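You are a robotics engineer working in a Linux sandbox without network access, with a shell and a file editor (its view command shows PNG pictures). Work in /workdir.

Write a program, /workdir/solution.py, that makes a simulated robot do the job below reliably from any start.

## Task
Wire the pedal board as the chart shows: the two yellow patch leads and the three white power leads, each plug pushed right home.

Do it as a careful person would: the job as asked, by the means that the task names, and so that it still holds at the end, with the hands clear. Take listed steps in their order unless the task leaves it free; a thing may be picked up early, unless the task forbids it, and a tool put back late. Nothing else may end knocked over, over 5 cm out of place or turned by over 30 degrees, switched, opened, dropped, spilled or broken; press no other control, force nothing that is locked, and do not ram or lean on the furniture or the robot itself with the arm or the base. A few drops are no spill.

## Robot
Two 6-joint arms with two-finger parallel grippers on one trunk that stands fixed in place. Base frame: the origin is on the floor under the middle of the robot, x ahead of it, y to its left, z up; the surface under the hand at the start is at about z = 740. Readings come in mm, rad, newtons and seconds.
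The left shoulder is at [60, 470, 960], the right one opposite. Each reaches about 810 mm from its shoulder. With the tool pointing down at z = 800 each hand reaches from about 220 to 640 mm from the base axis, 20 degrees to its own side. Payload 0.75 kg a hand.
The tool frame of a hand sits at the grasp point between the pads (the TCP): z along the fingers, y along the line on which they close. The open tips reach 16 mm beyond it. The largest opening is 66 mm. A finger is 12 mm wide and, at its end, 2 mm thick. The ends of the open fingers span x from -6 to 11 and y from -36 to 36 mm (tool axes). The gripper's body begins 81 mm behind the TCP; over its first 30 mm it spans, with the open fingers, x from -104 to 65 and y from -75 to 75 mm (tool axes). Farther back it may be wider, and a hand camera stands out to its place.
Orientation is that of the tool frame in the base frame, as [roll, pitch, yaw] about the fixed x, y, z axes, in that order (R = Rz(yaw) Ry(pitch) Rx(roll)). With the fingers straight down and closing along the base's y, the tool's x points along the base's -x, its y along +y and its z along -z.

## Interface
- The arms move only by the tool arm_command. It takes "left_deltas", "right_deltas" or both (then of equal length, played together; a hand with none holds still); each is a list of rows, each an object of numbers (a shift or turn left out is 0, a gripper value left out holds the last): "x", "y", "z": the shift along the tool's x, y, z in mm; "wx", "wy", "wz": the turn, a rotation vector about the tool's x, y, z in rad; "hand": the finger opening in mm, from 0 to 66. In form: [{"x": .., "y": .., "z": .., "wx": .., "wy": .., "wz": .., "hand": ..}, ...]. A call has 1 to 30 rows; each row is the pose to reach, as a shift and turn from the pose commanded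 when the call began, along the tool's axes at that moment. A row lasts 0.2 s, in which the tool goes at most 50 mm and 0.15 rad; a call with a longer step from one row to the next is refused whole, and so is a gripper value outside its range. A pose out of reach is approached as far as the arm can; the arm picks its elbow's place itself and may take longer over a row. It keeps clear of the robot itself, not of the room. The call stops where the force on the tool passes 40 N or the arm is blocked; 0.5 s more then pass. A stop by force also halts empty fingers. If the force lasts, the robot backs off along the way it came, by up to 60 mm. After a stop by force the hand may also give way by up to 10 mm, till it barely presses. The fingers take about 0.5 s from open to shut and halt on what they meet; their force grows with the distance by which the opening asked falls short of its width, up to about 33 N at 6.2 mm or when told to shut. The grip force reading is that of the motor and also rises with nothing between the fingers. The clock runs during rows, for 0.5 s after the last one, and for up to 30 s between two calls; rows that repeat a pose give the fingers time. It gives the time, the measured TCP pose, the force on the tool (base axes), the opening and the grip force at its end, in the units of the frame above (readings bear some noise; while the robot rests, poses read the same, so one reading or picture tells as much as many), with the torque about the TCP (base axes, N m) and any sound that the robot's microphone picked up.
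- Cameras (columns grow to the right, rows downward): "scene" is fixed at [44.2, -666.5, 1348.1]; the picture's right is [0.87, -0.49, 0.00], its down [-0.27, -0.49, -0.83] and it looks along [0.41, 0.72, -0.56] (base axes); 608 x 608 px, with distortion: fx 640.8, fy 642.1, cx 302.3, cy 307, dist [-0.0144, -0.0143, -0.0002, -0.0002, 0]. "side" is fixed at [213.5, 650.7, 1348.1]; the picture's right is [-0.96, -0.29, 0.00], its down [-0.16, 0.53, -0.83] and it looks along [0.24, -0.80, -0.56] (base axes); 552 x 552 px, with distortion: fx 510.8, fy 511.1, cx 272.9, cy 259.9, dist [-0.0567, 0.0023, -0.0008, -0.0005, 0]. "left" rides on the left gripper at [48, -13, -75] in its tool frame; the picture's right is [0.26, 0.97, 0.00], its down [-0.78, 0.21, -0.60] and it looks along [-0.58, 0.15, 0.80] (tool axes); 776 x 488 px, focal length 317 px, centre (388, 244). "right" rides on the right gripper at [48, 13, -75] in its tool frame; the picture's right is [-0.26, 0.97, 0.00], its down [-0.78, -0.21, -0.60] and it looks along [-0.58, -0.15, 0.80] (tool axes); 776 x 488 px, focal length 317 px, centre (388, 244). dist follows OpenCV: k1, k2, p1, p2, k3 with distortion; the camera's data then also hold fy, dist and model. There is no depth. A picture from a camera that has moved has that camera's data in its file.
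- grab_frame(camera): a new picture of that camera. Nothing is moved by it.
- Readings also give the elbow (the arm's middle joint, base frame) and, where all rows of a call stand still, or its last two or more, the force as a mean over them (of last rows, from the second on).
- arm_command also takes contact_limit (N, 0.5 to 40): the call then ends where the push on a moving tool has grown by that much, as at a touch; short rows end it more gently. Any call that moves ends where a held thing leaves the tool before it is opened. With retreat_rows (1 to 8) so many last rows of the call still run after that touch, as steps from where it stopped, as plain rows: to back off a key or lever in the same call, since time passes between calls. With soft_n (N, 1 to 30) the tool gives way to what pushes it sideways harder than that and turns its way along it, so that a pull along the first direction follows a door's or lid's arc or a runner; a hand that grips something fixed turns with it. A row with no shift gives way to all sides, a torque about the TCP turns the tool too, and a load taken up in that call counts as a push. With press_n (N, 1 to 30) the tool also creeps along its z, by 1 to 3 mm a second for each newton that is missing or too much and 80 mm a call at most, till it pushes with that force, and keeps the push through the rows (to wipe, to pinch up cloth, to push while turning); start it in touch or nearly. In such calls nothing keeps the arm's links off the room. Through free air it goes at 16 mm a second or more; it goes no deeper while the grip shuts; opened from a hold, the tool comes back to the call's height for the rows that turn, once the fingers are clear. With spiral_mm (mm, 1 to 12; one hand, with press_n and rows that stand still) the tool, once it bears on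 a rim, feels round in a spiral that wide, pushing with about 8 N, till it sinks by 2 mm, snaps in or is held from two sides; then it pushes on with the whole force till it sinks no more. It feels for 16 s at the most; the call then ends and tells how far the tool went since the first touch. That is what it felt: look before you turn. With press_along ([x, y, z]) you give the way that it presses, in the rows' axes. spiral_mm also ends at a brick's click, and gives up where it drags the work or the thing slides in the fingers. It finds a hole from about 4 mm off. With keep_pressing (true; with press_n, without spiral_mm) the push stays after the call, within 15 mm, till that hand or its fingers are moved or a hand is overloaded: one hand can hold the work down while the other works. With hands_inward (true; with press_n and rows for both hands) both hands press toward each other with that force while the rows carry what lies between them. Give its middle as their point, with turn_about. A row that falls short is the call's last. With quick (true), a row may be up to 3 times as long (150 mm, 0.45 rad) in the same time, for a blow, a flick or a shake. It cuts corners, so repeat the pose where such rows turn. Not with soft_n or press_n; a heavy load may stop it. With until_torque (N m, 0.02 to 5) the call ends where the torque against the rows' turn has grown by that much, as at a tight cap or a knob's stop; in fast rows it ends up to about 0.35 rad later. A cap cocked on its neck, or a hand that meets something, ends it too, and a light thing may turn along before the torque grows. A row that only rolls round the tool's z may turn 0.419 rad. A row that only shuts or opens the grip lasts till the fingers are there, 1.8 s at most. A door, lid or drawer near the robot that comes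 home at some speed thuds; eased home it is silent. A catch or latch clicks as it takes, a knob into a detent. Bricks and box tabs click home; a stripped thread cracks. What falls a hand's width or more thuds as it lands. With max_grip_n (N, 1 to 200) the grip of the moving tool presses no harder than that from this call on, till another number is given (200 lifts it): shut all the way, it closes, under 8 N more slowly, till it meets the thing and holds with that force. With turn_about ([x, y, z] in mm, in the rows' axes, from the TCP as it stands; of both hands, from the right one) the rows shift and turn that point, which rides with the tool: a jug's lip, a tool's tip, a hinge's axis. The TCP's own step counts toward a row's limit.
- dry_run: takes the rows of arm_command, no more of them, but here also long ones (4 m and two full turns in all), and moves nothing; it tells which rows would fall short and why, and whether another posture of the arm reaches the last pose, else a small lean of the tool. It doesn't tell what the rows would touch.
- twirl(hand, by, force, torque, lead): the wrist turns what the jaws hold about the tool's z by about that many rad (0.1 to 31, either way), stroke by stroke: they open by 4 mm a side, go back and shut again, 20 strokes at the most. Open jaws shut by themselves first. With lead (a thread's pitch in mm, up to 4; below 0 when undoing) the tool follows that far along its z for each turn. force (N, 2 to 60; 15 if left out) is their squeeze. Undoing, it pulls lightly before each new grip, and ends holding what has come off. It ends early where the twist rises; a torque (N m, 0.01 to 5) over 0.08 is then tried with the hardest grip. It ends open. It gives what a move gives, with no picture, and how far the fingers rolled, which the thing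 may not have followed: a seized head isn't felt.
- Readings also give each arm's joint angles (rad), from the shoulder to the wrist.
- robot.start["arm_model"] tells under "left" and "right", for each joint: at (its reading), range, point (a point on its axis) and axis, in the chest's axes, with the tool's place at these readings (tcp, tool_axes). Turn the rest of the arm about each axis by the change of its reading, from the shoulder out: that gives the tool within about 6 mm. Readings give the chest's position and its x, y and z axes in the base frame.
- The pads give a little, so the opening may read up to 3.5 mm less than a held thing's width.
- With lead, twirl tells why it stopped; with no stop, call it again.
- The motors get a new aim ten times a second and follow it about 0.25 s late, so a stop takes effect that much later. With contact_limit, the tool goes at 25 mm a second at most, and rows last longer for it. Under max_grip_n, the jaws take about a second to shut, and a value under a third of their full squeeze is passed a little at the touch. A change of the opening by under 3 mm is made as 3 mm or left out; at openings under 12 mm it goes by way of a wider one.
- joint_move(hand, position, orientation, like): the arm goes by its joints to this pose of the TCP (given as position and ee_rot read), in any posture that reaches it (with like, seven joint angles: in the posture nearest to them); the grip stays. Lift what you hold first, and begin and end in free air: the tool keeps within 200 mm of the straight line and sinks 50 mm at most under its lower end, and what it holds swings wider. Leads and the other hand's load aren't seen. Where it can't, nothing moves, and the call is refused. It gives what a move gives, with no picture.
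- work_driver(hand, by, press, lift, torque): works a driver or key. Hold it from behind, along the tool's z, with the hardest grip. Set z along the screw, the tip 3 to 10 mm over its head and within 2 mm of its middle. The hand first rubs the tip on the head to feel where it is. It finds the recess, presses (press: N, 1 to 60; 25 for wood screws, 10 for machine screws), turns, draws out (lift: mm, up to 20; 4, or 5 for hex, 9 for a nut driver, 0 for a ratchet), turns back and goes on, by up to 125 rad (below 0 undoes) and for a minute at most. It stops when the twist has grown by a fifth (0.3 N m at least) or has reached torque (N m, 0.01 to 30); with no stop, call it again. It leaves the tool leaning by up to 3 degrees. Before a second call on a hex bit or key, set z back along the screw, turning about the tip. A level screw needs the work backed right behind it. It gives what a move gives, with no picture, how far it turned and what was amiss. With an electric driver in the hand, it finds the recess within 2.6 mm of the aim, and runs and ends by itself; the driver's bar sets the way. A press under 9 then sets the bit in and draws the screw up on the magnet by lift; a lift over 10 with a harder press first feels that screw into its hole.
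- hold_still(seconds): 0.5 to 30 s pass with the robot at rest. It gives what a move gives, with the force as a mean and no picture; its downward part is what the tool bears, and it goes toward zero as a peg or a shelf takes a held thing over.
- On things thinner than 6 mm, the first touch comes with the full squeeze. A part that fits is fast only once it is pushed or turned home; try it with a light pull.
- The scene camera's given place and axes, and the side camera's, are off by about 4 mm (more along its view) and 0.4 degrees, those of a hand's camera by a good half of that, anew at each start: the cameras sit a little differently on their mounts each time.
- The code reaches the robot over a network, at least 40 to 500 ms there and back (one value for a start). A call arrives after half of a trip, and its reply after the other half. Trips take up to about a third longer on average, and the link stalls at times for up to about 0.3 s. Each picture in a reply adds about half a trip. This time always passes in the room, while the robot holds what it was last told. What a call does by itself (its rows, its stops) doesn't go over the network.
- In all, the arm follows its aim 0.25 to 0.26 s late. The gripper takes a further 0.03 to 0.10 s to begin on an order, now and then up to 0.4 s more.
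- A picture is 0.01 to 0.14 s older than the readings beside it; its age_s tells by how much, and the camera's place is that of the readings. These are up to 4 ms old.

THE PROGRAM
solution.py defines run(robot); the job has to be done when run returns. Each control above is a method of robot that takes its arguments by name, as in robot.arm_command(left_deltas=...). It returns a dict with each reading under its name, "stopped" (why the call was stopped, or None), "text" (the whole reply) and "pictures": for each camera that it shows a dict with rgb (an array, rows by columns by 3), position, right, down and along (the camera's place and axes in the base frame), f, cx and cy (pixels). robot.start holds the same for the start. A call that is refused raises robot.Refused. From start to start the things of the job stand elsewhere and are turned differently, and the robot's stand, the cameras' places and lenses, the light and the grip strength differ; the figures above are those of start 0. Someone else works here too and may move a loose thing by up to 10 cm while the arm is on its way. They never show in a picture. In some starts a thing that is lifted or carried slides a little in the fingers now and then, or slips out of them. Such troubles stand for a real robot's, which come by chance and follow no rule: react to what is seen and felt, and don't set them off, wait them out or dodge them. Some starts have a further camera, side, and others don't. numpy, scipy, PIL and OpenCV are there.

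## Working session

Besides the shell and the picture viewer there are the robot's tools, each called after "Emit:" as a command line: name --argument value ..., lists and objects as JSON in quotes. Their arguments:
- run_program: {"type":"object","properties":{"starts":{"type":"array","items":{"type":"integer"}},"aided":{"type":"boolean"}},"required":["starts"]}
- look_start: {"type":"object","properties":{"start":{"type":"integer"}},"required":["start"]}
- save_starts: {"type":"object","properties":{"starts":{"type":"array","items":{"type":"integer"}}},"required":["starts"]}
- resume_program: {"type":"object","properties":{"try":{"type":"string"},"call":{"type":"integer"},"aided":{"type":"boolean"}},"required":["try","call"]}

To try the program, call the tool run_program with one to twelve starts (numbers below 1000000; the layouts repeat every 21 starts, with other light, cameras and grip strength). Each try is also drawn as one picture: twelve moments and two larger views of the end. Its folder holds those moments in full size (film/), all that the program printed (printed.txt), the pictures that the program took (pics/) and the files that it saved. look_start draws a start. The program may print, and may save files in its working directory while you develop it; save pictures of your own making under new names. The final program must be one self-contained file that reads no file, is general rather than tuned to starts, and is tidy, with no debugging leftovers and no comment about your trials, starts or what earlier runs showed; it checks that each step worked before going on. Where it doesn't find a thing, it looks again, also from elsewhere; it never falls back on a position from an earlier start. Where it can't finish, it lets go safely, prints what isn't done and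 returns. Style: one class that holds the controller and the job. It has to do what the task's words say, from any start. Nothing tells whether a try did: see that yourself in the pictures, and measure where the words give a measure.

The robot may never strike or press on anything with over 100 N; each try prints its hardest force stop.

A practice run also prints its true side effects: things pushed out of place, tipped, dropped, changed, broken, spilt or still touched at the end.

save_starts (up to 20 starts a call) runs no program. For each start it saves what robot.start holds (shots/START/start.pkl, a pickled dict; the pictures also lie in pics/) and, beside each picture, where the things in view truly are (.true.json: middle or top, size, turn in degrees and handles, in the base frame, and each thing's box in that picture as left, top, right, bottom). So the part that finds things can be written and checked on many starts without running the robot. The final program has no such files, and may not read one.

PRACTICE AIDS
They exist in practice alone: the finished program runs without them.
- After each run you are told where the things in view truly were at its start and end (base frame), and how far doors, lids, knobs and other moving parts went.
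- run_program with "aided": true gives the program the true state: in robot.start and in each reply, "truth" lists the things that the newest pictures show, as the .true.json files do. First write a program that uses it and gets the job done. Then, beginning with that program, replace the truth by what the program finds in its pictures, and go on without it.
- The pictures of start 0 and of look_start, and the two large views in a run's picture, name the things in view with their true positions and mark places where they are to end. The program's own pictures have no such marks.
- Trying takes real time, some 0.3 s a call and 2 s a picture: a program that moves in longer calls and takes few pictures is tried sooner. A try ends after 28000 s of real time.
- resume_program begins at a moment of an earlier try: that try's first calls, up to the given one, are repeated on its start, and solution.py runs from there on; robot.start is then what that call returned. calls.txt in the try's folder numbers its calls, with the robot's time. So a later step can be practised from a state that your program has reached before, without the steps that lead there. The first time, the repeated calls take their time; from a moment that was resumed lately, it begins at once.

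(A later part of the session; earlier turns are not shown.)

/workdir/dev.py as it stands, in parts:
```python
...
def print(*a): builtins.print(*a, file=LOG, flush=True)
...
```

View /workdir/runs/041_start710/film.png

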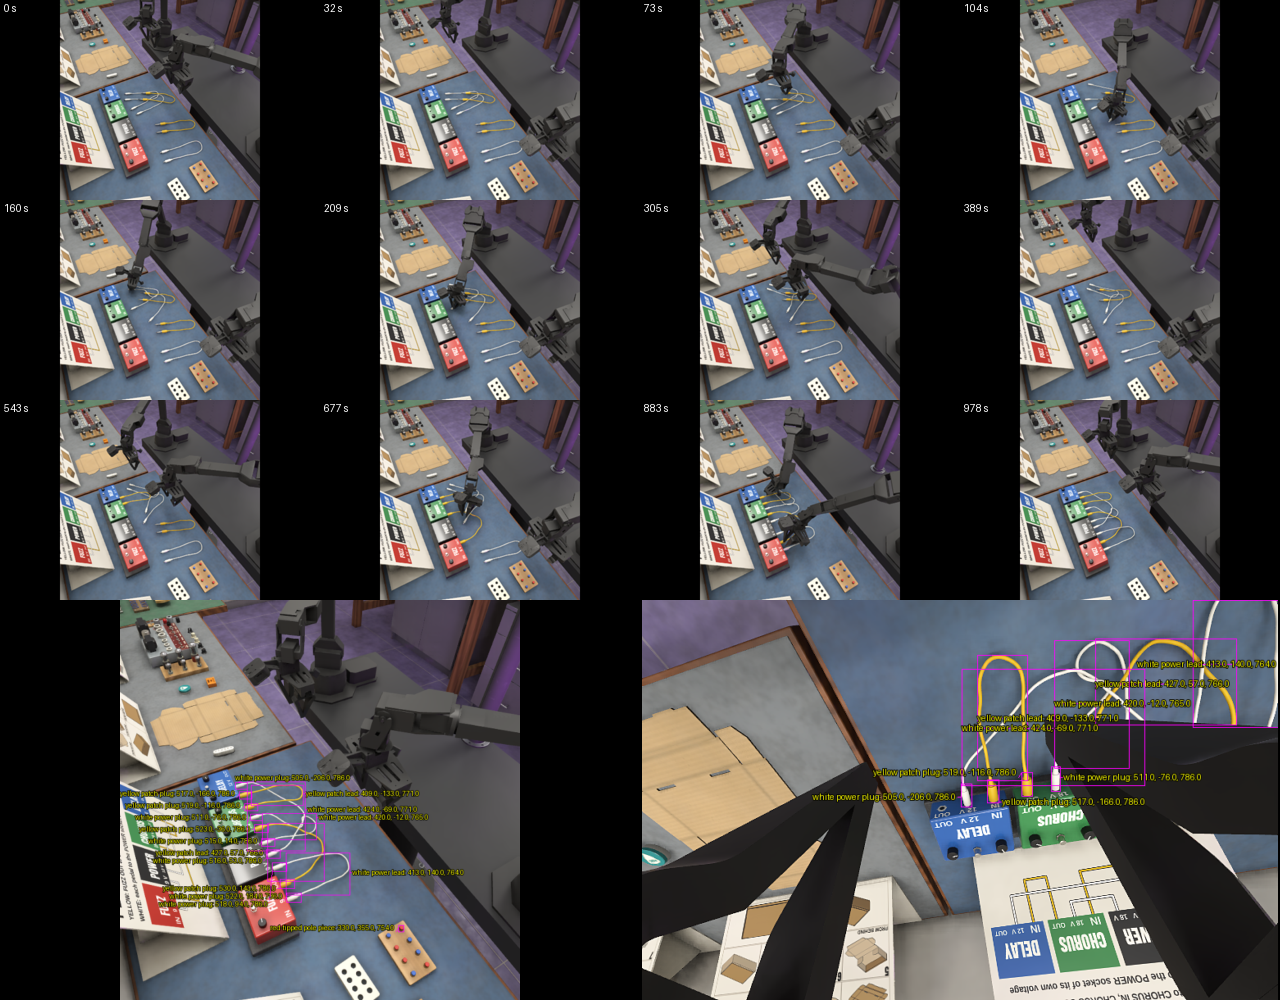

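Emit:
run_program --starts '[711,712,713,714,715,716,717,718,719,720,721,722]' --aided false

```text
start 711: the program ran to its end; ended at 821 s after 417 calls; force stops 0; side effects: none; picture: runs/042_start711/film.png
truly, at the start (base frame, mm): yellow patch lead middle [345.0, 250.0, 743.0]; yellow patch plug middle [461.0, 251.0, 747.0], turned 66.0 degrees; yellow patch plug middle [442.0, 208.0, 747.0], turned 66.0 degrees; yellow patch lead middle [282.0, 87.0, 744.0]; yellow patch plug middle [392.0, 113.0, 747.0], turned 91.0 degrees; yellow patch plug middle [393.0, 65.0, 747.0], turned 91.0 degrees; white power lead middle [270.0, 289.0, 742.0]; white power plug middle [383.0, 281.0, 745.0], turned 74.0 degrees; white power plug middle [369.0, 235.0, 745.0], turned 74.0 degrees; white power lead middle [354.0, 112.0, 742.0]; white power plug middle [465.0, 134.0, 745.0], turned 89.0 degrees; white power plug middle [465.0, 86.0, 745.0], turned 89.0 degrees; white power lead middle [366.0, -19.0, 742.0]; white power plug middle [478.0, -36.0, 745.0], turned 69.0 degrees; white power plug middle [460.0, -81.0, 745.0], turned 69.0 degrees; white rewound pickup middle [540.0, -263.0, 749.0], turned -6.0 degrees
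truly, at the end (base frame, mm): yellow patch lead middle [446.0, 185.0, 768.0]; yellow patch plug middle [529.0, 298.0, 786.0], turned 98.0 degrees; yellow patch plug middle [554.0, 120.0, 786.0], turned 98.0 degrees; yellow patch lead middle [462.0, 3.0, 765.0]; yellow patch plug middle [565.0, 41.0, 786.0], turned 98.0 degrees; yellow patch plug middle [572.0, -9.0, 786.0], turned 98.0 degrees; white power lead middle [414.0, 273.0, 765.0]; white power plug middle [514.0, 336.0, 786.0], turned 98.0 degrees; white power plug middle [526.0, 247.0, 786.0], turned 98.0 degrees; white power lead middle [438.0, 105.0, 762.0]; white power plug middle [537.0, 168.0, 786.0], turned 98.0 degrees; white power plug middle [550.0, 79.0, 786.0], turned 98.0 degrees; white power lead middle [464.0, 66.0, 770.0]; white power plug middle [532.0, 207.0, 786.0], turned 98.0 degrees; white power plug middle [567.0, -50.0, 785.0], turned 101.0 degrees; brown flat box left front ear middle [410.0, -362.0, 741.0], turned to -0.0 degrees (shut 90.0, open 0.0)
truly, parts that move: brown flat box inner wall turns from 90 (shut) to 0 (open) degrees: -0 at the start, -0 to -0 on the way, -0 at the end; brown flat box left front ear turns from 90 (shut) to 0 (open) degrees: -0 at the start, -0 to -0 on the way, -0 at the end

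start 712: the program ran to its end; ended at 844 s after 426 calls; force stops 0; side effects: none; picture: runs/042_start712/film.png
truly, at the start (base frame, mm): yellow patch lead middle [309.0, 155.0, 743.0]; yellow patch plug middle [422.0, 146.0, 747.0], turned 73.0 degrees; yellow patch plug middle [408.0, 100.0, 747.0], turned 73.0 degrees; yellow patch lead middle [353.0, -100.0, 743.0]; yellow patch plug middle [455.0, -50.0, 747.0], turned 104.0 degrees; yellow patch plug middle [466.0, -96.0, 747.0], turned 104.0 degrees; white power lead middle [323.0, 251.0, 742.0]; white power plug middle [435.0, 270.0, 745.0], turned 87.0 degrees; white power plug middle [432.0, 222.0, 745.0], turned 87.0 degrees; white power lead middle [371.0, 50.0, 742.0]; white power plug middle [483.0, 62.0, 745.0], turned 84.0 degrees; white power plug middle [478.0, 14.0, 745.0], turned 84.0 degrees; white power lead middle [330.0, -188.0, 742.0]; white power plug middle [436.0, -147.0, 745.0], turned 99.0 degrees; white power plug middle [443.0, -195.0, 745.0], turned 99.0 degrees; pedal board middle [580.0, 63.0, 782.0], turned -90.0 degrees
truly, at the end (base frame, mm): yellow patch lead middle [422.0, 127.0, 766.0]; yellow patch plug middle [521.0, 217.0, 786.0], turned 90.0 degrees; yellow patch plug middle [522.0, 38.0, 786.0], turned 90.0 degrees; yellow patch lead middle [414.0, -66.0, 765.0]; yellow patch plug middle [522.0, -42.0, 786.0], turned 90.0 degrees; yellow patch plug middle [522.0, -92.0, 786.0], turned 90.0 degrees; white power lead middle [404.0, 210.0, 765.0]; white power plug middle [511.0, 257.0, 786.0], turned 91.0 degrees; white power plug middle [511.0, 168.0, 786.0], turned 90.0 degrees; white power lead middle [405.0, 41.0, 763.0];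 white power plug middle [511.0, 87.0, 786.0], turned 90.0 degrees; white power plug middle [512.0, -2.0, 786.0], turned 90.0 degrees; white power lead middle [424.0, -3.0, 773.0]; white power plug middle [511.0, 127.0, 786.0], turned 91.0 degrees; white power plug middle [512.0, -132.0, 786.0], turned 90.0 degrees; red-tipped pole piece middle [380.0, 405.0, 754.0], turned -90.0 degrees
truly, parts that move: brown flat box left front ear turns from 90 (shut) to 0 (open) degrees: -0 at the start, -0 to -0 on the way, -0 at the end; brown flat box left side turns from 90 (shut) to 0 (open) degrees: 0 at the start, 0 to 0 on the way, 0 at the end
Setback: the plug is not where it was

start 713: the program ran to its end; ended at 965 s after 465 calls; force stops 0; side effects: none; picture: runs/042_start713/film.png
truly, at the start (base frame, mm): yellow patch lead middle [312.0, 9.0, 743.0]; yellow patch plug middle [399.0, 80.0, 747.0], turned 118.0 degrees; yellow patch plug middle [422.0, 38.0, 747.0], turned 118.0 degrees; yellow patch lead middle [264.0, -154.0, 743.0]; yellow patch plug middle [370.0, -115.0, 747.0], turned 98.0 degrees; yellow patch plug middle [377.0, -163.0, 747.0], turned 98.0 degrees; white power lead middle [287.0, 205.0, 742.0]; white power plug middle [400.0, 199.0, 745.0], turned 75.0 degrees; white power plug middle [388.0, 153.0, 745.0], turned 75.0 degrees; white power lead middle [279.0, -69.0, 742.0]; white power plug middle [381.0, -20.0, 745.0], turned 104.0 degrees; white power plug middle [392.0, -66.0, 745.0], turned 104.0 degrees; white power lead middle [332.0, -220.0, 742.0]; white power plug middle [444.0, -203.0, 745.0], turned 87.0 degrees; white power plug middle [441.0, -251.0, 745.0], turned 87.0 degrees;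 pedal board middle [560.0, -36.0, 782.0], turned -89.0 degrees
truly, at the end (base frame, mm): yellow patch lead middle [400.0, 26.0, 767.0]; yellow patch plug middle [497.0, 117.0, 786.0], turned 92.0 degrees; yellow patch plug middle [502.0, -62.0, 786.0], turned 91.0 degrees; yellow patch lead middle [397.0, -168.0, 765.0]; yellow patch plug middle [504.0, -142.0, 786.0], turned 91.0 degrees; yellow patch plug middle [505.0, -192.0, 786.0], turned 92.0 degrees; white power lead middle [380.0, 106.0, 764.0]; white power plug middle [486.0, 157.0, 786.0], turned 92.0 degrees; white power plug middle [488.0, 67.0, 786.0], turned 92.0 degrees; white power lead middle [384.0, -62.0, 764.0]; white power plug middle [490.0, -13.0, 786.0], turned 91.0 degrees; white power plug middle [493.0, -103.0, 786.0], turned 91.0 degrees; white power lead middle [405.0, -105.0, 774.0]; white power plug middle [489.0, 27.0, 786.0], turned 93.0 degrees; white power plug middle [496.0, -233.0, 786.0], turned 91.0 degrees; red-tipped pole piece middle [330.0, 355.0, 754.0], turned -90.0 degrees
truly, parts that move: brown flat box left front ear turns from 90 (shut) to 0 (open) degrees: -0 at the start, -0 to -0 on the way, -0 at the end

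start 714: the program ran to its end; ended at 813 s after 389 calls; force stops 0; side effects: none; picture: runs/042_start714/film.png
truly, at the start (base frame, mm): yellow patch lead middle [341.0, 82.0, 743.0]; yellow patch plug middle [450.0, 112.0, 747.0], turned 93.0 degrees; yellow patch plug middle [453.0, 64.0, 747.0], turned 93.0 degrees; yellow patch lead middle [357.0, -93.0, 743.0]; yellow patch plug middle [469.0, -107.0, 747.0], turned 70.0 degrees; yellow patch plug middle [453.0, -152.0, 747.0], turned 70.0 degrees; white power lead middle [346.0, 177.0, 742.0]; white power plug middle [456.0, 205.0, 745.0], turned 92.0 degrees; white power plug middle [457.0, 157.0, 745.0], turned 92.0 degrees; white power lead middle [342.0, 14.0, 742.0]; white power plug middle [455.0, 22.0, 745.0], turned 82.0 degrees; white power plug middle [448.0, -25.0, 745.0], turned 82.0 degrees; white power lead middle [311.0, -277.0, 742.0]; white power plug middle [418.0, -241.0, 745.0], turned 96.0 degrees; white power plug middle [423.0, -289.0, 745.0], turned 96.0 degrees; red-tipped pole piece middle [380.0, 355.0, 754.0], turned -90.0 degrees
truly, at the end (base frame, mm): yellow patch lead middle [424.0, 31.0, 767.0]; yellow patch plug middle [525.0, 122.0, 786.0], turned 90.0 degrees; yellow patch plug middle [523.0, -58.0, 786.0], turned 89.0 degrees; yellow patch lead middle [414.0, -164.0, 767.0]; yellow patch plug middle [523.0, -138.0, 786.0], turned 90.0 degrees; yellow patch plug middle [523.0, -188.0, 786.0], turned 90.0 degrees; white power lead middle [407.0, 114.0, 764.0]; white power plug middle [515.0, 162.0, 786.0], turned 90.0 degrees; white power plug middle [514.0, 72.0, 786.0], turned 90.0 degrees; white power lead middle [407.0, -56.0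, 763.0]; white power plug middle [514.0, -8.0, 786.0], turned 90.0 degrees; white power plug middle [513.0, -98.0, 786.0], turned 90.0 degrees; white power lead middle [427.0, -97.0, 771.0]; white power plug middle [514.0, 32.0, 786.0], turned 90.0 degrees; white power plug middle [512.0, -228.0, 786.0], turned 89.0 degrees; red-tipped pole piece middle [380.0, 355.0, 754.0], turned -90.0 degrees
truly, parts that move: brown flat box left front ear turns from 90 (shut) to 0 (open) degrees: -0 at the start, -0 to -0 on the way, -0 at the end

start 715: the program ran to its end; ended at 792 s after 347 calls; force stops 0; side effects: none; picture: runs/042_start715/film.png
truly, at the start (base frame, mm): yellow patch lead middle [315.0, 102.0, 743.0]; yellow patch plug middle [426.0, 83.0, 747.0], turned 68.0 degrees; yellow patch plug middle [408.0, 38.0, 747.0], turned 68.0 degrees; yellow patch lead middle [301.0, -116.0, 743.0]; yellow patch plug middle [412.0, -98.0, 747.0], turned 87.0 degrees; yellow patch plug middle [409.0, -146.0, 747.0], turned 87.0 degrees; white power lead middle [271.0, 186.0, 742.0]; white power plug middle [384.0, 184.0, 745.0], turned 77.0 degrees; white power plug middle [373.0, 138.0, 745.0], turned 77.0 degrees; white power lead middle [315.0, -39.0, 742.0]; white power plug middle [425.0, -11.0, 745.0], turned 92.0 degrees; white power plug middle [426.0, -59.0, 745.0], turned 92.0 degrees; white power lead middle [313.0, -239.0, 742.0]; white power plug middle [426.0, -237.0, 745.0], turned 79.0 degrees; white power plug middle [416.0, -284.0, 745.0], turned 79.0 degrees; pedal board middle [559.0, -19.0, 782.0], turned -85.0 degrees
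truly, at the end (base frame, mm): yellow patch lead middle [395.0, 30.0, 768.0]; yellow patch plug middle [487.0, 130.0, 786.0], turned 95.0 degrees; yellow patch plug middle [502.0, -49.0, 786.0], turned 94.0 degrees; yellow patch lead middle [404.0, -163.0, 765.0]; yellow patch plug middle [509.0, -129.0, 786.0], turned 95.0 degrees; yellow patch plug middle [514.0, -179.0, 786.0], turned 95.0 degrees; white power lead middle [371.0, 112.0, 764.0]; white power plug middle [473.0, 169.0, 786.0], turned 95.0 degrees; white power plug middle [481.0, 79.0, 786.0], turned 95.0 degrees; white power lead middle [386.0, -59.0, 763.0]; white power plug middle [488.0, -1.0, 786.0], turned 95.0 degrees; white power plug middle [496.0, -90.0, 786.0], turned 95.0 degrees; white power lead middle [408.0, -97.0, 772.0]; white power plug middle [484.0, 39.0, 785.0], turned 96.0 degrees; white power plug middle [507.0, -220.0, 786.0], turned 95.0 degrees; red-tipped pole piece middle [330.0, 355.0, 754.0], turned -90.0 degrees
truly, parts that move: brown flat box left front ear turns from 90 (shut) to 0 (open) degrees: -0 at the start, -0 to -0 on the way, -0 at the end

start 716: the program ran to its end; ended at 847 s after 414 calls; force stops 0; side effects: none; picture: runs/042_start716/film.png
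truly, at the start (base frame, mm): yellow patch lead middle [308.0, 115.0, 743.0]; yellow patch plug middle [420.0, 131.0, 747.0], turned 86.0 degrees; yellow patch plug middle [417.0, 83.0, 747.0], turned 86.0 degrees; yellow patch lead middle [255.0, -135.0, 743.0]; yellow patch plug middle [366.0, -111.0, 747.0], turned 90.0 degrees; yellow patch plug middle [366.0, -159.0, 747.0], turned 90.0 degrees; white power lead middle [330.0, 210.0, 742.0]; white power plug middle [439.0, 241.0, 745.0], turned 94.0 degrees; white power plug middle [442.0, 193.0, 745.0], turned 94.0 degrees; white power lead middle [315.0, -15.0, 742.0]; white power plug middle [426.0, 7.0, 745.0], turned 89.0 degrees; white power plug middle [425.0, -41.0, 745.0], turned 89.0 degrees; white power lead middle [295.0, -275.0, 742.0]; white power plug middle [406.0, -254.0, 745.0], turned 88.0 degrees; white power plug middle [404.0, -302.0, 745.0], turned 88.0 degrees; pedal board middle [570.0, 7.0, 782.0], turned -86.0 degrees
truly, at the end (base frame, mm): yellow patch lead middle [407.0, 60.0, 769.0]; yellow patch plug middle [501.0, 158.0, 786.0], turned 94.0 degrees; yellow patch plug middle [514.0, -21.0, 786.0], turned 94.0 degrees; yellow patch lead middle [413.0, -132.0, 765.0]; yellow patch plug middle [519.0, -101.0, 786.0], turned 94.0 degrees; yellow patch plug middle [523.0, -151.0, 786.0], turned 94.0 degrees; white power lead middle [384.0, 146.0, 764.0]; white power plug middle [488.0, 197.0, 786.0], turned 94.0 degrees; white power plug middle [494.0, 107.0, 786.0], turned 94.0 degrees; white power lead middle [397.0, -28.0, 764.0]; white power plug middle [500.0, 28.0, 786.0], turned 94.0 degrees; white power plug middle [506.0, -62.0, 786.0], turned 94.0 degrees; white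 power lead middle [418.0, -69.0, 774.0]; white power plug middle [497.0, 66.0, 786.0], turned 97.0 degrees; white power plug middle [515.0, -192.0, 786.0], turned 94.0 degrees; red-tipped pole piece middle [330.0, 355.0, 754.0], turned -90.0 degrees
truly, parts that move: brown flat box left front ear turns from 90 (shut) to 0 (open) degrees: -0 at the start, -0 to -0 on the way, -0 at the end

start 717: the program ran to its end; ended at 844 s after 433 calls; force stops 0; side effects: none; picture: runs/042_start717/film.png
truly, at the start (base frame, mm): yellow patch lead middle [317.0, 66.0, 743.0]; yellow patch plug middle [413.0, 125.0, 747.0], turned 109.0 degrees; yellow patch plug middle [429.0, 80.0, 747.0], turned 109.0 degrees; yellow patch lead middle [273.0, -86.0, 745.0]; yellow patch plug middle [382.0, -119.0, 747.0], turned 64.0 degrees; yellow patch plug middle [359.0, -159.0, 747.0], turned 60.0 degrees; white power lead middle [322.0, 153.0, 742.0]; white power plug middle [414.0, 219.0, 745.0], turned 113.0 degrees; white power plug middle [433.0, 175.0, 745.0], turned 113.0 degrees; white power lead middle [270.0, -38.0, 742.0]; white power plug middle [380.0, -11.0, 745.0], turned 91.0 degrees; white power plug middle [381.0, -59.0, 745.0], turned 91.0 degrees; white power lead middle [263.0, -279.0, 742.0]; white power plug middle [360.0, -222.0, 745.0], turned 108.0 degrees; white power plug middle [376.0, -267.0, 745.0], turned 108.0 degrees; red-tipped pole piece middle [330.0, 355.0, 754.0], turned -90.0 degrees
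truly, at the end (base frame, mm): yellow patch lead middle [398.0, 36.0, 768.0]; yellow patch plug middle [500.0, 124.0, 786.0], turned 89.0 degrees; yellow patch plug middle [497.0, -56.0, 786.0], turned 89.0 degrees; yellow patch lead middle [388.0, -160.0, 765.0]; yellow patch plug middle [496.0, -136.0, 786.0], turned 89.0 degrees; yellow patch plug middle [495.0, -186.0, 786.0], turned 89.0 degrees; white power lead middle [382.0, 117.0, 764.0]; white power plug middle [490.0, 164.0, 786.0], turned 89.0 degrees; white power plug middle [489.0, 74.0, 786.0], turned 89.0 degrees; white power lead middle [380.0, -53.0, 762.0]; white power plug middle [488.0, -6.0, 786.0], turned 89.0 degrees; white power plug middle [486.0, -96.0, 786.0], turned 89.0 degrees; white power lead middle [422.0, -89.0, 779.0]; white power plug middle [484.0, -226.0, 786.0], turned 85.0 degrees; white power plug middle [488.0, 34.0, 786.0], turned -90.0 degrees; red-tipped pole piece middle [330.0, 355.0, 754.0], turned -90.0 degrees
truly, parts that move: brown flat box left front ear turns from 90 (shut) to 0 (open) degrees: -0 at the start, -0 to -0 on the way, -0 at the end
Setback: the arm did not get there
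Setback: the plug is not where it was

start 718: the program ran to its end; ended at 828 s after 421 calls; force stops 0; side effects: none; picture: runs/042_start718/film.png
truly, at the start (base frame, mm): yellow patch lead middle [261.0, 246.0, 743.0]; yellow patch plug middle [371.0, 269.0, 747.0], turned 89.0 degrees; yellow patch plug middle [371.0, 221.0, 747.0], turned 89.0 degrees; yellow patch lead middle [266.0, -27.0, 743.0]; yellow patch plug middle [349.0, 50.0, 747.0], turned 121.0 degrees; yellow patch plug middle [373.0, 9.0, 747.0], turned 121.0 degrees; white power lead middle [287.0, 416.0, 742.0]; white power plug middle [393.0, 376.0, 745.0], turned 57.0 degrees; white power plug middle [367.0, 336.0, 745.0], turned 57.0 degrees; white power lead middle [285.0, 169.0, 742.0]; white power plug middle [398.0, 182.0, 745.0], turned 84.0 degrees; white power plug middle [393.0, 134.0, 745.0], turned 84.0 degrees; white power lead middle [325.0, -109.0, 742.0]; white power plug middle [425.0, -55.0, 745.0], turned 106.0 degrees; white power plug middle [438.0, -102.0, 745.0], turned 106.0 degrees; pedal board middle [561.0, 140.0, 782.0], turned -96.0 degrees
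truly, at the end (base frame, mm): yellow patch lead middle [414.0, 215.0, 769.0]; yellow patch plug middle [521.0, 299.0, 786.0], turned 85.0 degrees; yellow patch plug middle [505.0, 120.0, 786.0], turned 85.0 degrees; yellow patch lead middle [387.0, 23.0, 770.0]; yellow patch plug middle [498.0, 40.0, 786.0], turned 85.0 degrees; yellow patch plug middle [494.0, -10.0, 786.0], turned 85.0 degrees; white power lead middle [403.0, 303.0, 766.0]; white power plug middle [514.0, 339.0, 786.0], turned 85.0 degrees; white power plug middle [506.0, 250.0, 786.0], turned 85.0 degrees; white power lead middle [389.0, 131.0, 763.0]; white power plug middle [500.0, 170.0, 786.0], turned 85.0 degrees; white power plug middle [492.0, 80.0, 786.0], turned 85.0 degrees; white power lead middle [405.0, 88.0, 772.0]; white power plug middle [503.0, 210.0, 786.0], turned 86.0 degrees; white power plug middle [480.0, -49.0, 786.0], turned 85.0 degrees; white rewound pickup middle [490.0, -263.0, 749.0], turned -6.0 degrees
truly, parts that move: brown flat box left front ear turns from 90 (shut) to 0 (open) degrees: -0 at the start, -0 to -0 on the way, -0 at the end

start 719: the program ran to its end; ended at 864 s after 441 calls; force stops 0; side effects: none; picture: runs/042_start719/film.png
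truly, at the start (base frame, mm): yellow patch lead middle [301.0, 197.0, 743.0]; yellow patch plug middle [414.0, 191.0, 747.0], turned 75.0 degrees; yellow patch plug middle [402.0, 145.0, 747.0], turned 75.0 degrees; yellow patch lead middle [308.0, -9.0, 744.0]; yellow patch plug middle [421.0, -5.0, 747.0], turned 82.0 degrees; yellow patch plug middle [412.0, -52.0, 747.0], turned 79.0 degrees; white power lead middle [307.0, 331.0, 742.0]; white power plug middle [418.0, 308.0, 745.0], turned 66.0 degrees; white power plug middle [398.0, 264.0, 745.0], turned 66.0 degrees; white power lead middle [332.0, 56.0, 742.0]; white power plug middle [441.0, 86.0, 745.0], turned 93.0 degrees; white power plug middle [444.0, 38.0, 745.0], turned 93.0 degrees; white power lead middle [284.0, -168.0, 742.0]; white power plug middle [385.0, -119.0, 745.0], turned 104.0 degrees; white power plug middle [397.0, -165.0, 745.0], turned 104.0 degrees; pedal board middle [579.0, 95.0, 782.0], turned -86.0 degrees
truly, at the end (base frame, mm): yellow patch lead middle [416.0, 149.0, 768.0]; yellow patch plug middle [510.0, 246.0, 786.0], turned 94.0 degrees; yellow patch plug middle [522.0, 67.0, 786.0], turned 93.0 degrees; yellow patch lead middle [421.0, -45.0, 765.0]; yellow patch plug middle [527.0, -13.0, 786.0], turned 94.0 degrees; yellow patch plug middle [530.0, -63.0, 786.0], turned 94.0 degrees; white power lead middle [394.0, 230.0, 765.0]; white power plug middle [498.0, 286.0, 786.0], turned 94.0 degrees; white power plug middle [503.0, 196.0, 786.0], turned 94.0 degrees; white power lead middle [405.0, 69.0, 762.0]; white power plug middle [508.0, 116.0, 786.0], turned 94.0 degrees; white power plug middle [514.0, 26.0, 786.0], turned 94.0 degrees; white power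 lead middle [427.0, 20.0, 772.0]; white power plug middle [506.0, 156.0, 786.0], turned 94.0 degrees; white power plug middle [522.0, -103.0, 786.0], turned 93.0 degrees; white rewound pickup middle [490.0, -313.0, 749.0], turned -6.0 degrees
truly, parts that move: brown flat box left front ear turns from 90 (shut) to 0 (open) degrees: -0 at the start, -0 to -0 on the way, -0 at the end

start 720: the program ran to its end; ended at 811 s after 411 calls; force stops 0; side effects: none; picture: runs/042_start720/film.png
truly, at the start (base frame, mm): yellow patch lead middle [268.0, 53.0, 743.0]; yellow patch plug middle [379.0, 73.0, 747.0], turned 88.0 degrees; yellow patch plug middle [378.0, 25.0, 747.0], turned 88.0 degrees; yellow patch lead middle [320.0, -217.0, 744.0]; yellow patch plug middle [400.0, -137.0, 747.0], turned 123.0 degrees; yellow patch plug middle [424.0, -176.0, 747.0], turned 124.0 degrees; white power lead middle [380.0, 122.0, 742.0]; white power plug middle [481.0, 85.0, 745.0], turned 68.0 degrees; white power plug middle [463.0, 41.0, 745.0], turned 68.0 degrees; white power lead middle [338.0, -24.0, 742.0]; white power plug middle [451.0, -36.0, 745.0], turned 72.0 degrees; white power plug middle [436.0, -82.0, 745.0], turned 72.0 degrees; white power lead middle [302.0, -252.0, 743.0]; white power plug middle [413.0, -242.0, 746.0], turned 84.0 degrees; white power plug middle [411.0, -279.0, 745.0], turned 87.0 degrees; red-tipped pole piece middle [330.0, 355.0, 754.0], turned -90.0 degrees
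truly, at the end (base frame, mm): yellow patch lead middle [426.0, 12.0, 768.0]; yellow patch plug middle [528.0, 100.0, 786.0], turned 89.0 degrees; yellow patch plug middle [524.0, -79.0, 786.0], turned 89.0 degrees; yellow patch lead middle [415.0, -175.0, 766.0]; yellow patch plug middle [523.0, -159.0, 786.0], turned 89.0 degrees; yellow patch plug middle [522.0, -209.0, 786.0], turned 89.0 degrees; white power lead middle [411.0, 108.0, 765.0]; white power plug middle [518.0, 141.0, 786.0], turned 89.0 degrees; white power plug middle [516.0, 51.0, 786.0], turned 89.0 degrees; white power lead middle [408.0, -67.0, 763.0]; white power plug middle [515.0, -29.0, 786.0], turned 89.0 degrees; white power plug middle [513.0, -119.0, 786.0], turned 89.0 degrees; white power lead middle [427.0, -121.0, 771.0]; white power plug middle [516.0, 10.0, 786.0], turned 90.0 degrees; white power plug middle [511.0, -249.0, 786.0], turned 89.0 degrees; blue-tipped pole piece middle [366.0, 355.0, 754.0], turned -90.0 degrees
truly, parts that move: brown flat box left front ear turns from 90 (shut) to 0 (open) degrees: -0 at the start, -0 to -0 on the way, -0 at the end

start 721: the program ran to its end; ended at 855 s after 428 calls; force stops 0; side effects: none; picture: runs/042_start721/film.png
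truly, at the start (base frame, mm): yellow patch lead middle [252.0, 150.0, 744.0]; yellow patch plug middle [362.0, 177.0, 747.0], turned 92.0 degrees; yellow patch plug middle [363.0, 128.0, 747.0], turned 89.0 degrees; yellow patch lead middle [307.0, -62.0, 743.0]; yellow patch plug middle [414.0, -27.0, 747.0], turned 96.0 degrees; yellow patch plug middle [419.0, -75.0, 747.0], turned 96.0 degrees; white power lead middle [344.0, 236.0, 742.0]; white power plug middle [454.0, 261.0, 745.0], turned 90.0 degrees; white power plug middle [454.0, 213.0, 745.0], turned 90.0 degrees; white power lead middle [306.0, 101.0, 742.0]; white power plug middle [417.0, 82.0, 745.0], turned 68.0 degrees; white power plug middle [399.0, 37.0, 745.0], turned 68.0 degrees; white power lead middle [324.0, -220.0, 742.0]; white power plug middle [408.0, -145.0, 745.0], turned 120.0 degrees; white power plug middle [432.0, -186.0, 745.0], turned 120.0 degrees; pedal board middle [578.0, 74.0, 782.0], turned -94.0 degrees
truly, at the end (base frame, mm): yellow patch lead middle [426.0, 152.0, 766.0]; yellow patch plug middle [532.0, 233.0, 786.0], turned 86.0 degrees; yellow patch plug middle [518.0, 54.0, 786.0], turned 85.0 degrees; yellow patch lead middle [402.0, -42.0, 765.0]; yellow patch plug middle [512.0, -26.0, 786.0], turned 86.0 degrees; yellow patch plug middle [508.0, -76.0, 786.0], turned 86.0 degrees; white power lead middle [414.0, 235.0, 764.0]; white power plug middle [524.0, 274.0, 786.0], turned 86.0 degrees; white power plug middle [518.0, 184.0, 786.0], turned 86.0 degrees; white power lead middle [401.0, 63.0, 763.0]; white power plug middle [511.0, 104.0, 786.0], turned 86.0 degrees; white power plug middle [505.0, 15.0, 786.0], turned 86.0 degrees; white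 power lead middle [418.0, 21.0, 772.0]; white power plug middle [514.0, 144.0, 786.0], turned 86.0 degrees; white power plug middle [495.0, -115.0, 785.0], turned 85.0 degrees; white rewound pickup middle [490.0, -313.0, 749.0], turned -6.0 degrees
truly, parts that move: brown flat box left front ear turns from 90 (shut) to 0 (open) degrees: -0 at the start, -0 to -0 on the way, -0 at the end

start 722: the program ran to its end; ended at 810 s after 401 calls; force stops 0; side effects: none; picture: runs/042_start722/film.png
truly, at the start (base frame, mm): yellow patch lead middle [257.0, 82.0, 743.0]; yellow patch plug middle [366.0, 114.0, 747.0], turned 94.0 degrees; yellow patch plug middle [369.0, 67.0, 747.0], turned 94.0 degrees; yellow patch lead middle [301.0, -98.0, 745.0]; yellow patch plug middle [414.0, -96.0, 747.0], turned 82.0 degrees; yellow patch plug middle [404.0, -142.0, 747.0], turned 77.0 degrees; white power lead middle [304.0, 236.0, 742.0]; white power plug middle [414.0, 262.0, 745.0], turned 91.0 degrees; white power plug middle [415.0, 214.0, 745.0], turned 91.0 degrees; white power lead middle [283.0, -54.0, 742.0]; white power plug middle [377.0, 9.0, 745.0], turned 112.0 degrees; white power plug middle [392.0, -33.0, 745.0], turned 110.0 degrees; white power lead middle [336.0, -286.0, 742.0]; white power plug middle [417.0, -207.0, 745.0], turned 122.0 degrees; white power plug middle [442.0, -247.0, 745.0], turned 122.0 degrees; red-tipped pole piece middle [330.0, 355.0, 754.0], turned -90.0 degrees
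truly, at the end (base frame, mm): yellow patch lead middle [420.0, 42.0, 768.0]; yellow patch plug middle [520.0, 132.0, 786.0], turned 90.0 degrees; yellow patch plug middle [519.0, -47.0, 786.0], turned 89.0 degrees; yellow patch lead middle [410.0, -152.0, 767.0]; yellow patch plug middle [519.0, -128.0, 786.0], turned 90.0 degrees; yellow patch plug middle [519.0, -178.0, 786.0], turned 90.0 degrees; white power lead middle [403.0, 125.0, 764.0]; white power plug middle [510.0, 172.0, 786.0], turned 90.0 degrees; white power plug middle [510.0, 82.0, 786.0], turned 90.0 degrees; white power lead middle [403.0, -45.0, 762.0]; white power plug middle [510.0, 3.0, 786.0], turned 90.0 degrees; white power plug middle [509.0, -87.0, 786.0], turned 89.0 degrees; white power lead middle [422.0, -86.0, 771.0]; white power plug middle [510.0, 42.0, 786.0], turned 91.0 degrees; white power plug middle [508.0, -217.0, 786.0], turned 89.0 degrees; red-tipped pole piece middle [330.0, 355.0, 754.0], turned -90.0 degrees
truly, parts that move: brown flat box left front ear turns from 90 (shut) to 0 (open) degrees: -0 at the start, -0 to -0 on the way, -0 at the end
```

```bash
cd /workdir; cat pm.py; python3 - <<'E'
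import re
for s in (717,712):
    L=[l.split() for l in open(f'runs/042_start{s}/calls.txt')]
    print(s,' '.join(f"{l[0]}{'g' if 'grab' in l[3] else 'j' if 'joint' in l[3] else ''}@{float(l[1]):.0f}" for l in L if 'grab' in l[3] or 'joint' in l[3]))
E
```

```text
import cv2,glob,sys,numpy as np,os
d,a,b=sys.argv[1],int(sys.argv[2]),int(sys.argv[3]); st=int(sys.argv[4]) if len(sys.argv)>4 else 1
fs=sorted([f for f in glob.glob(f'runs/{d}/pics/*.png') if ('left' in f or 'right' in f)],key=lambda f:int(os.path.basename(f).split('_')[0]))
fs=[f for f in fs if a<=int(os.path.basename(f).split('_')[0])<=b][::st][:20]
ims=[]
for f in fs:
    I=cv2.imread(f)[::-1,::-1]; I=np.ascontiguousarray(cv2.resize(I,None,fx=.55,fy=.55,interpolation=cv2.INTER_AREA)); cv2.putText(I,os.path.basename(f),(5,20),0,.7,(0,255,0),2); ims.append(I)
while len(ims)%4: ims.append(0*ims[0])
cv2.imwrite('tmp/m.png',np.vstack([np.hstack(ims[i:i+4]) for i in range(0,len(ims),4)]))
717 1j@1 2j@2 3g@2 4g@8 7g@20 9g@26 12g@36 14g@40 16g@58 19g@68 21g@70 31g@87 34g@97 36g@111 38g@117 40g@119 46g@128 48g@131 71g@164 74g@181 76g@186 78g@188 84g@199 86g@202 105g@226 108g@246 111g@256 113g@258 119g@267 121g@270 141g@298 144g@308 146g@313 148g@318 150g@323 153g@333 156g@342 158g@346 160g@350 162g@359 164g@365 166g@367 172g@377 174g@380 197g@413 200g@430 202g@436 204g@438 210g@447 212g@449 227g@472 229g@480 231g@484 233g@487 239g@496 241g@498 257g@521 259g@526 261g@528 268g@538 270g@540 284g@560 286g@564 288g@570 290g@572 296g@581 298g@584 312g@603 314g@608 316g@610 329g@639 331g@642 333g@651 335g@654 345g@669 347g@672 349g@675 351g@683 353g@688 355g@694 359g@702 361g@706 363g@709 365g@717 367g@721 369g@726 371g@738 373g@739 379g@751 381g@754 396g@774 398g@778 400g@785 402g@788 408g@799 410g@802 424g@821 426g@824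 429g@833 431g@838
712 1j@1 2j@2 3g@2 4g@9 7g@20 9g@25 12g@36 14g@40 16g@45 18g@53 21g@72 23g@76 25g@79 36g@98 38g@103 40g@114 42g@119 44g@121 55g@139 57g@150 59g@156 61g@159 71g@178 73g@194 75g@200 77g@202 83g@212 85g@215 106g@244 108g@258 110g@263 112g@266 118g@275 120g@278 140g@314 142g@320 144g@323 150g@333 152g@336 173g@365 175g@369 177g@374 179g@381 181g@387 183g@390 189g@402 191g@405 211g@434 213g@438 215g@445 217g@450 219g@453 225g@462 227g@465 241g@487 243g@494 245g@500 247g@502 253g@512 255g@514 270g@538 272g@544 274g@546 280g@556 282g@559 296g@580 298g@583 300g@590 302g@592 308g@602 310g@605 325g@626 327g@631 329g@633 341g@662 343g@669 345g@672 347g@677 349g@681 351g@686 353g@691 355g@696 357g@706 360g@717 362g@722 364g@728 366g@731 372g@740 374g@743 388g@766 390g@771 392g@778 394g@780 400g@791 402g@795 417g@819 419g@823 422g@833 424g@838
```

View /workdir/runs/042_start717/film.png

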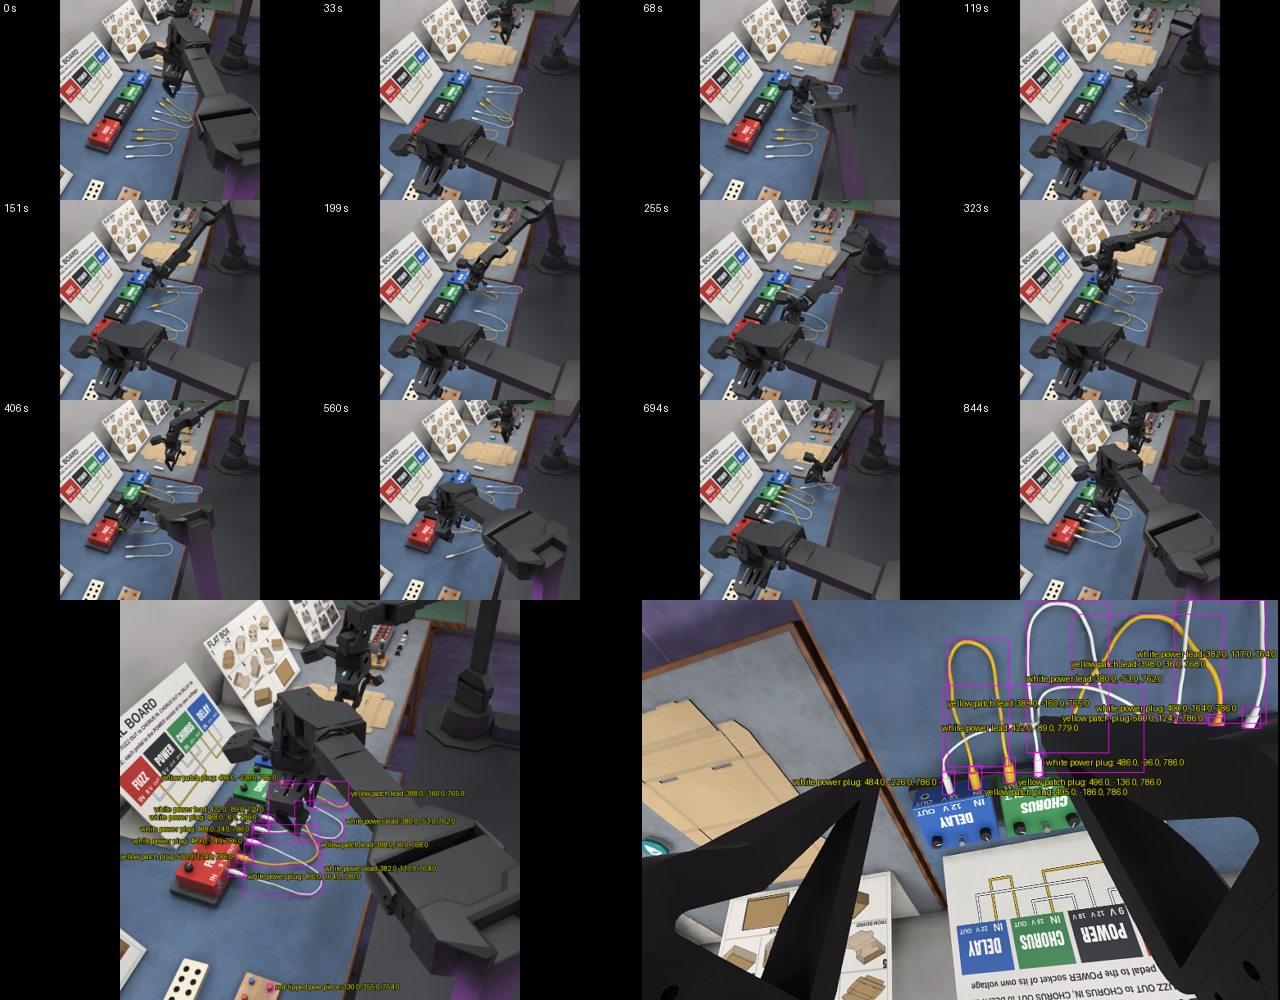

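```bash
cd /workdir; python3 pm.py 042_start717 312 410; cp tmp/m.png tmp/m717.png; python3 pm.py 042_start712 16 75; cp tmp/m.png tmp/m712.png
```

```text
(no output)
```

View /workdir/tmp/m717.png

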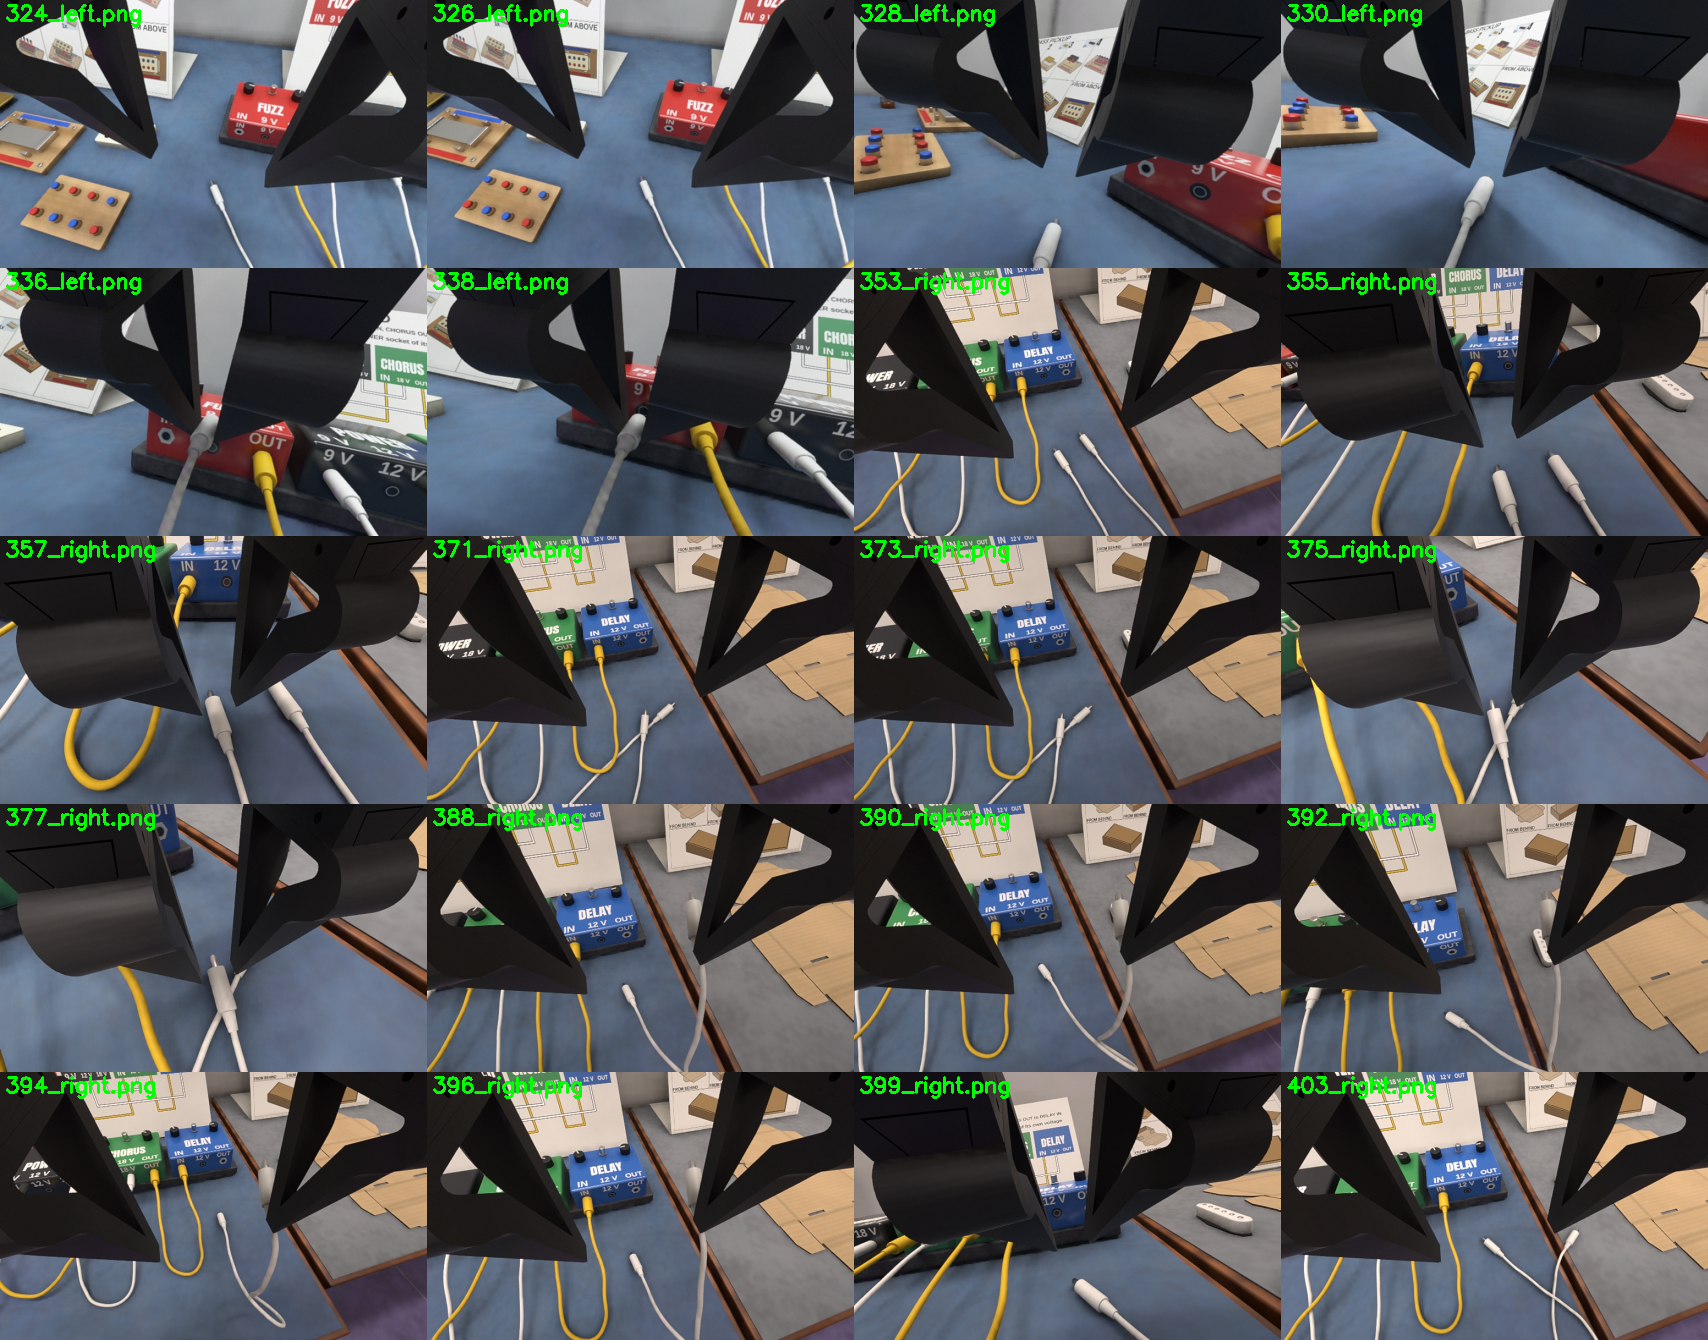

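```bash
cd /workdir; python3 pm.py 042_start712 344 410; cp tmp/m.png tmp/m712.png; sed -n 333,352p runs/042_start717/calls.txt
```

```text
333 651.3 s grab_frame
334 653.6 s arm_command
335 653.7 s grab_frame
336 655.2 s arm_command
337 656.4 s arm_command
338 657.4 s arm_command
339 658.5 s arm_command
340 659.9 s arm_command
341 661.9 s arm_command
342 664.0 s arm_command
343 666.0 s arm_command
344 668.7 s arm_command
345 668.8 s grab_frame
346 671.7 s arm_command
347 671.8 s grab_frame
348 674.9 s arm_command
349 675.0 s grab_frame
350 682.7 s arm_command
351 682.9 s grab_frame
352 688.0 s arm_command
```

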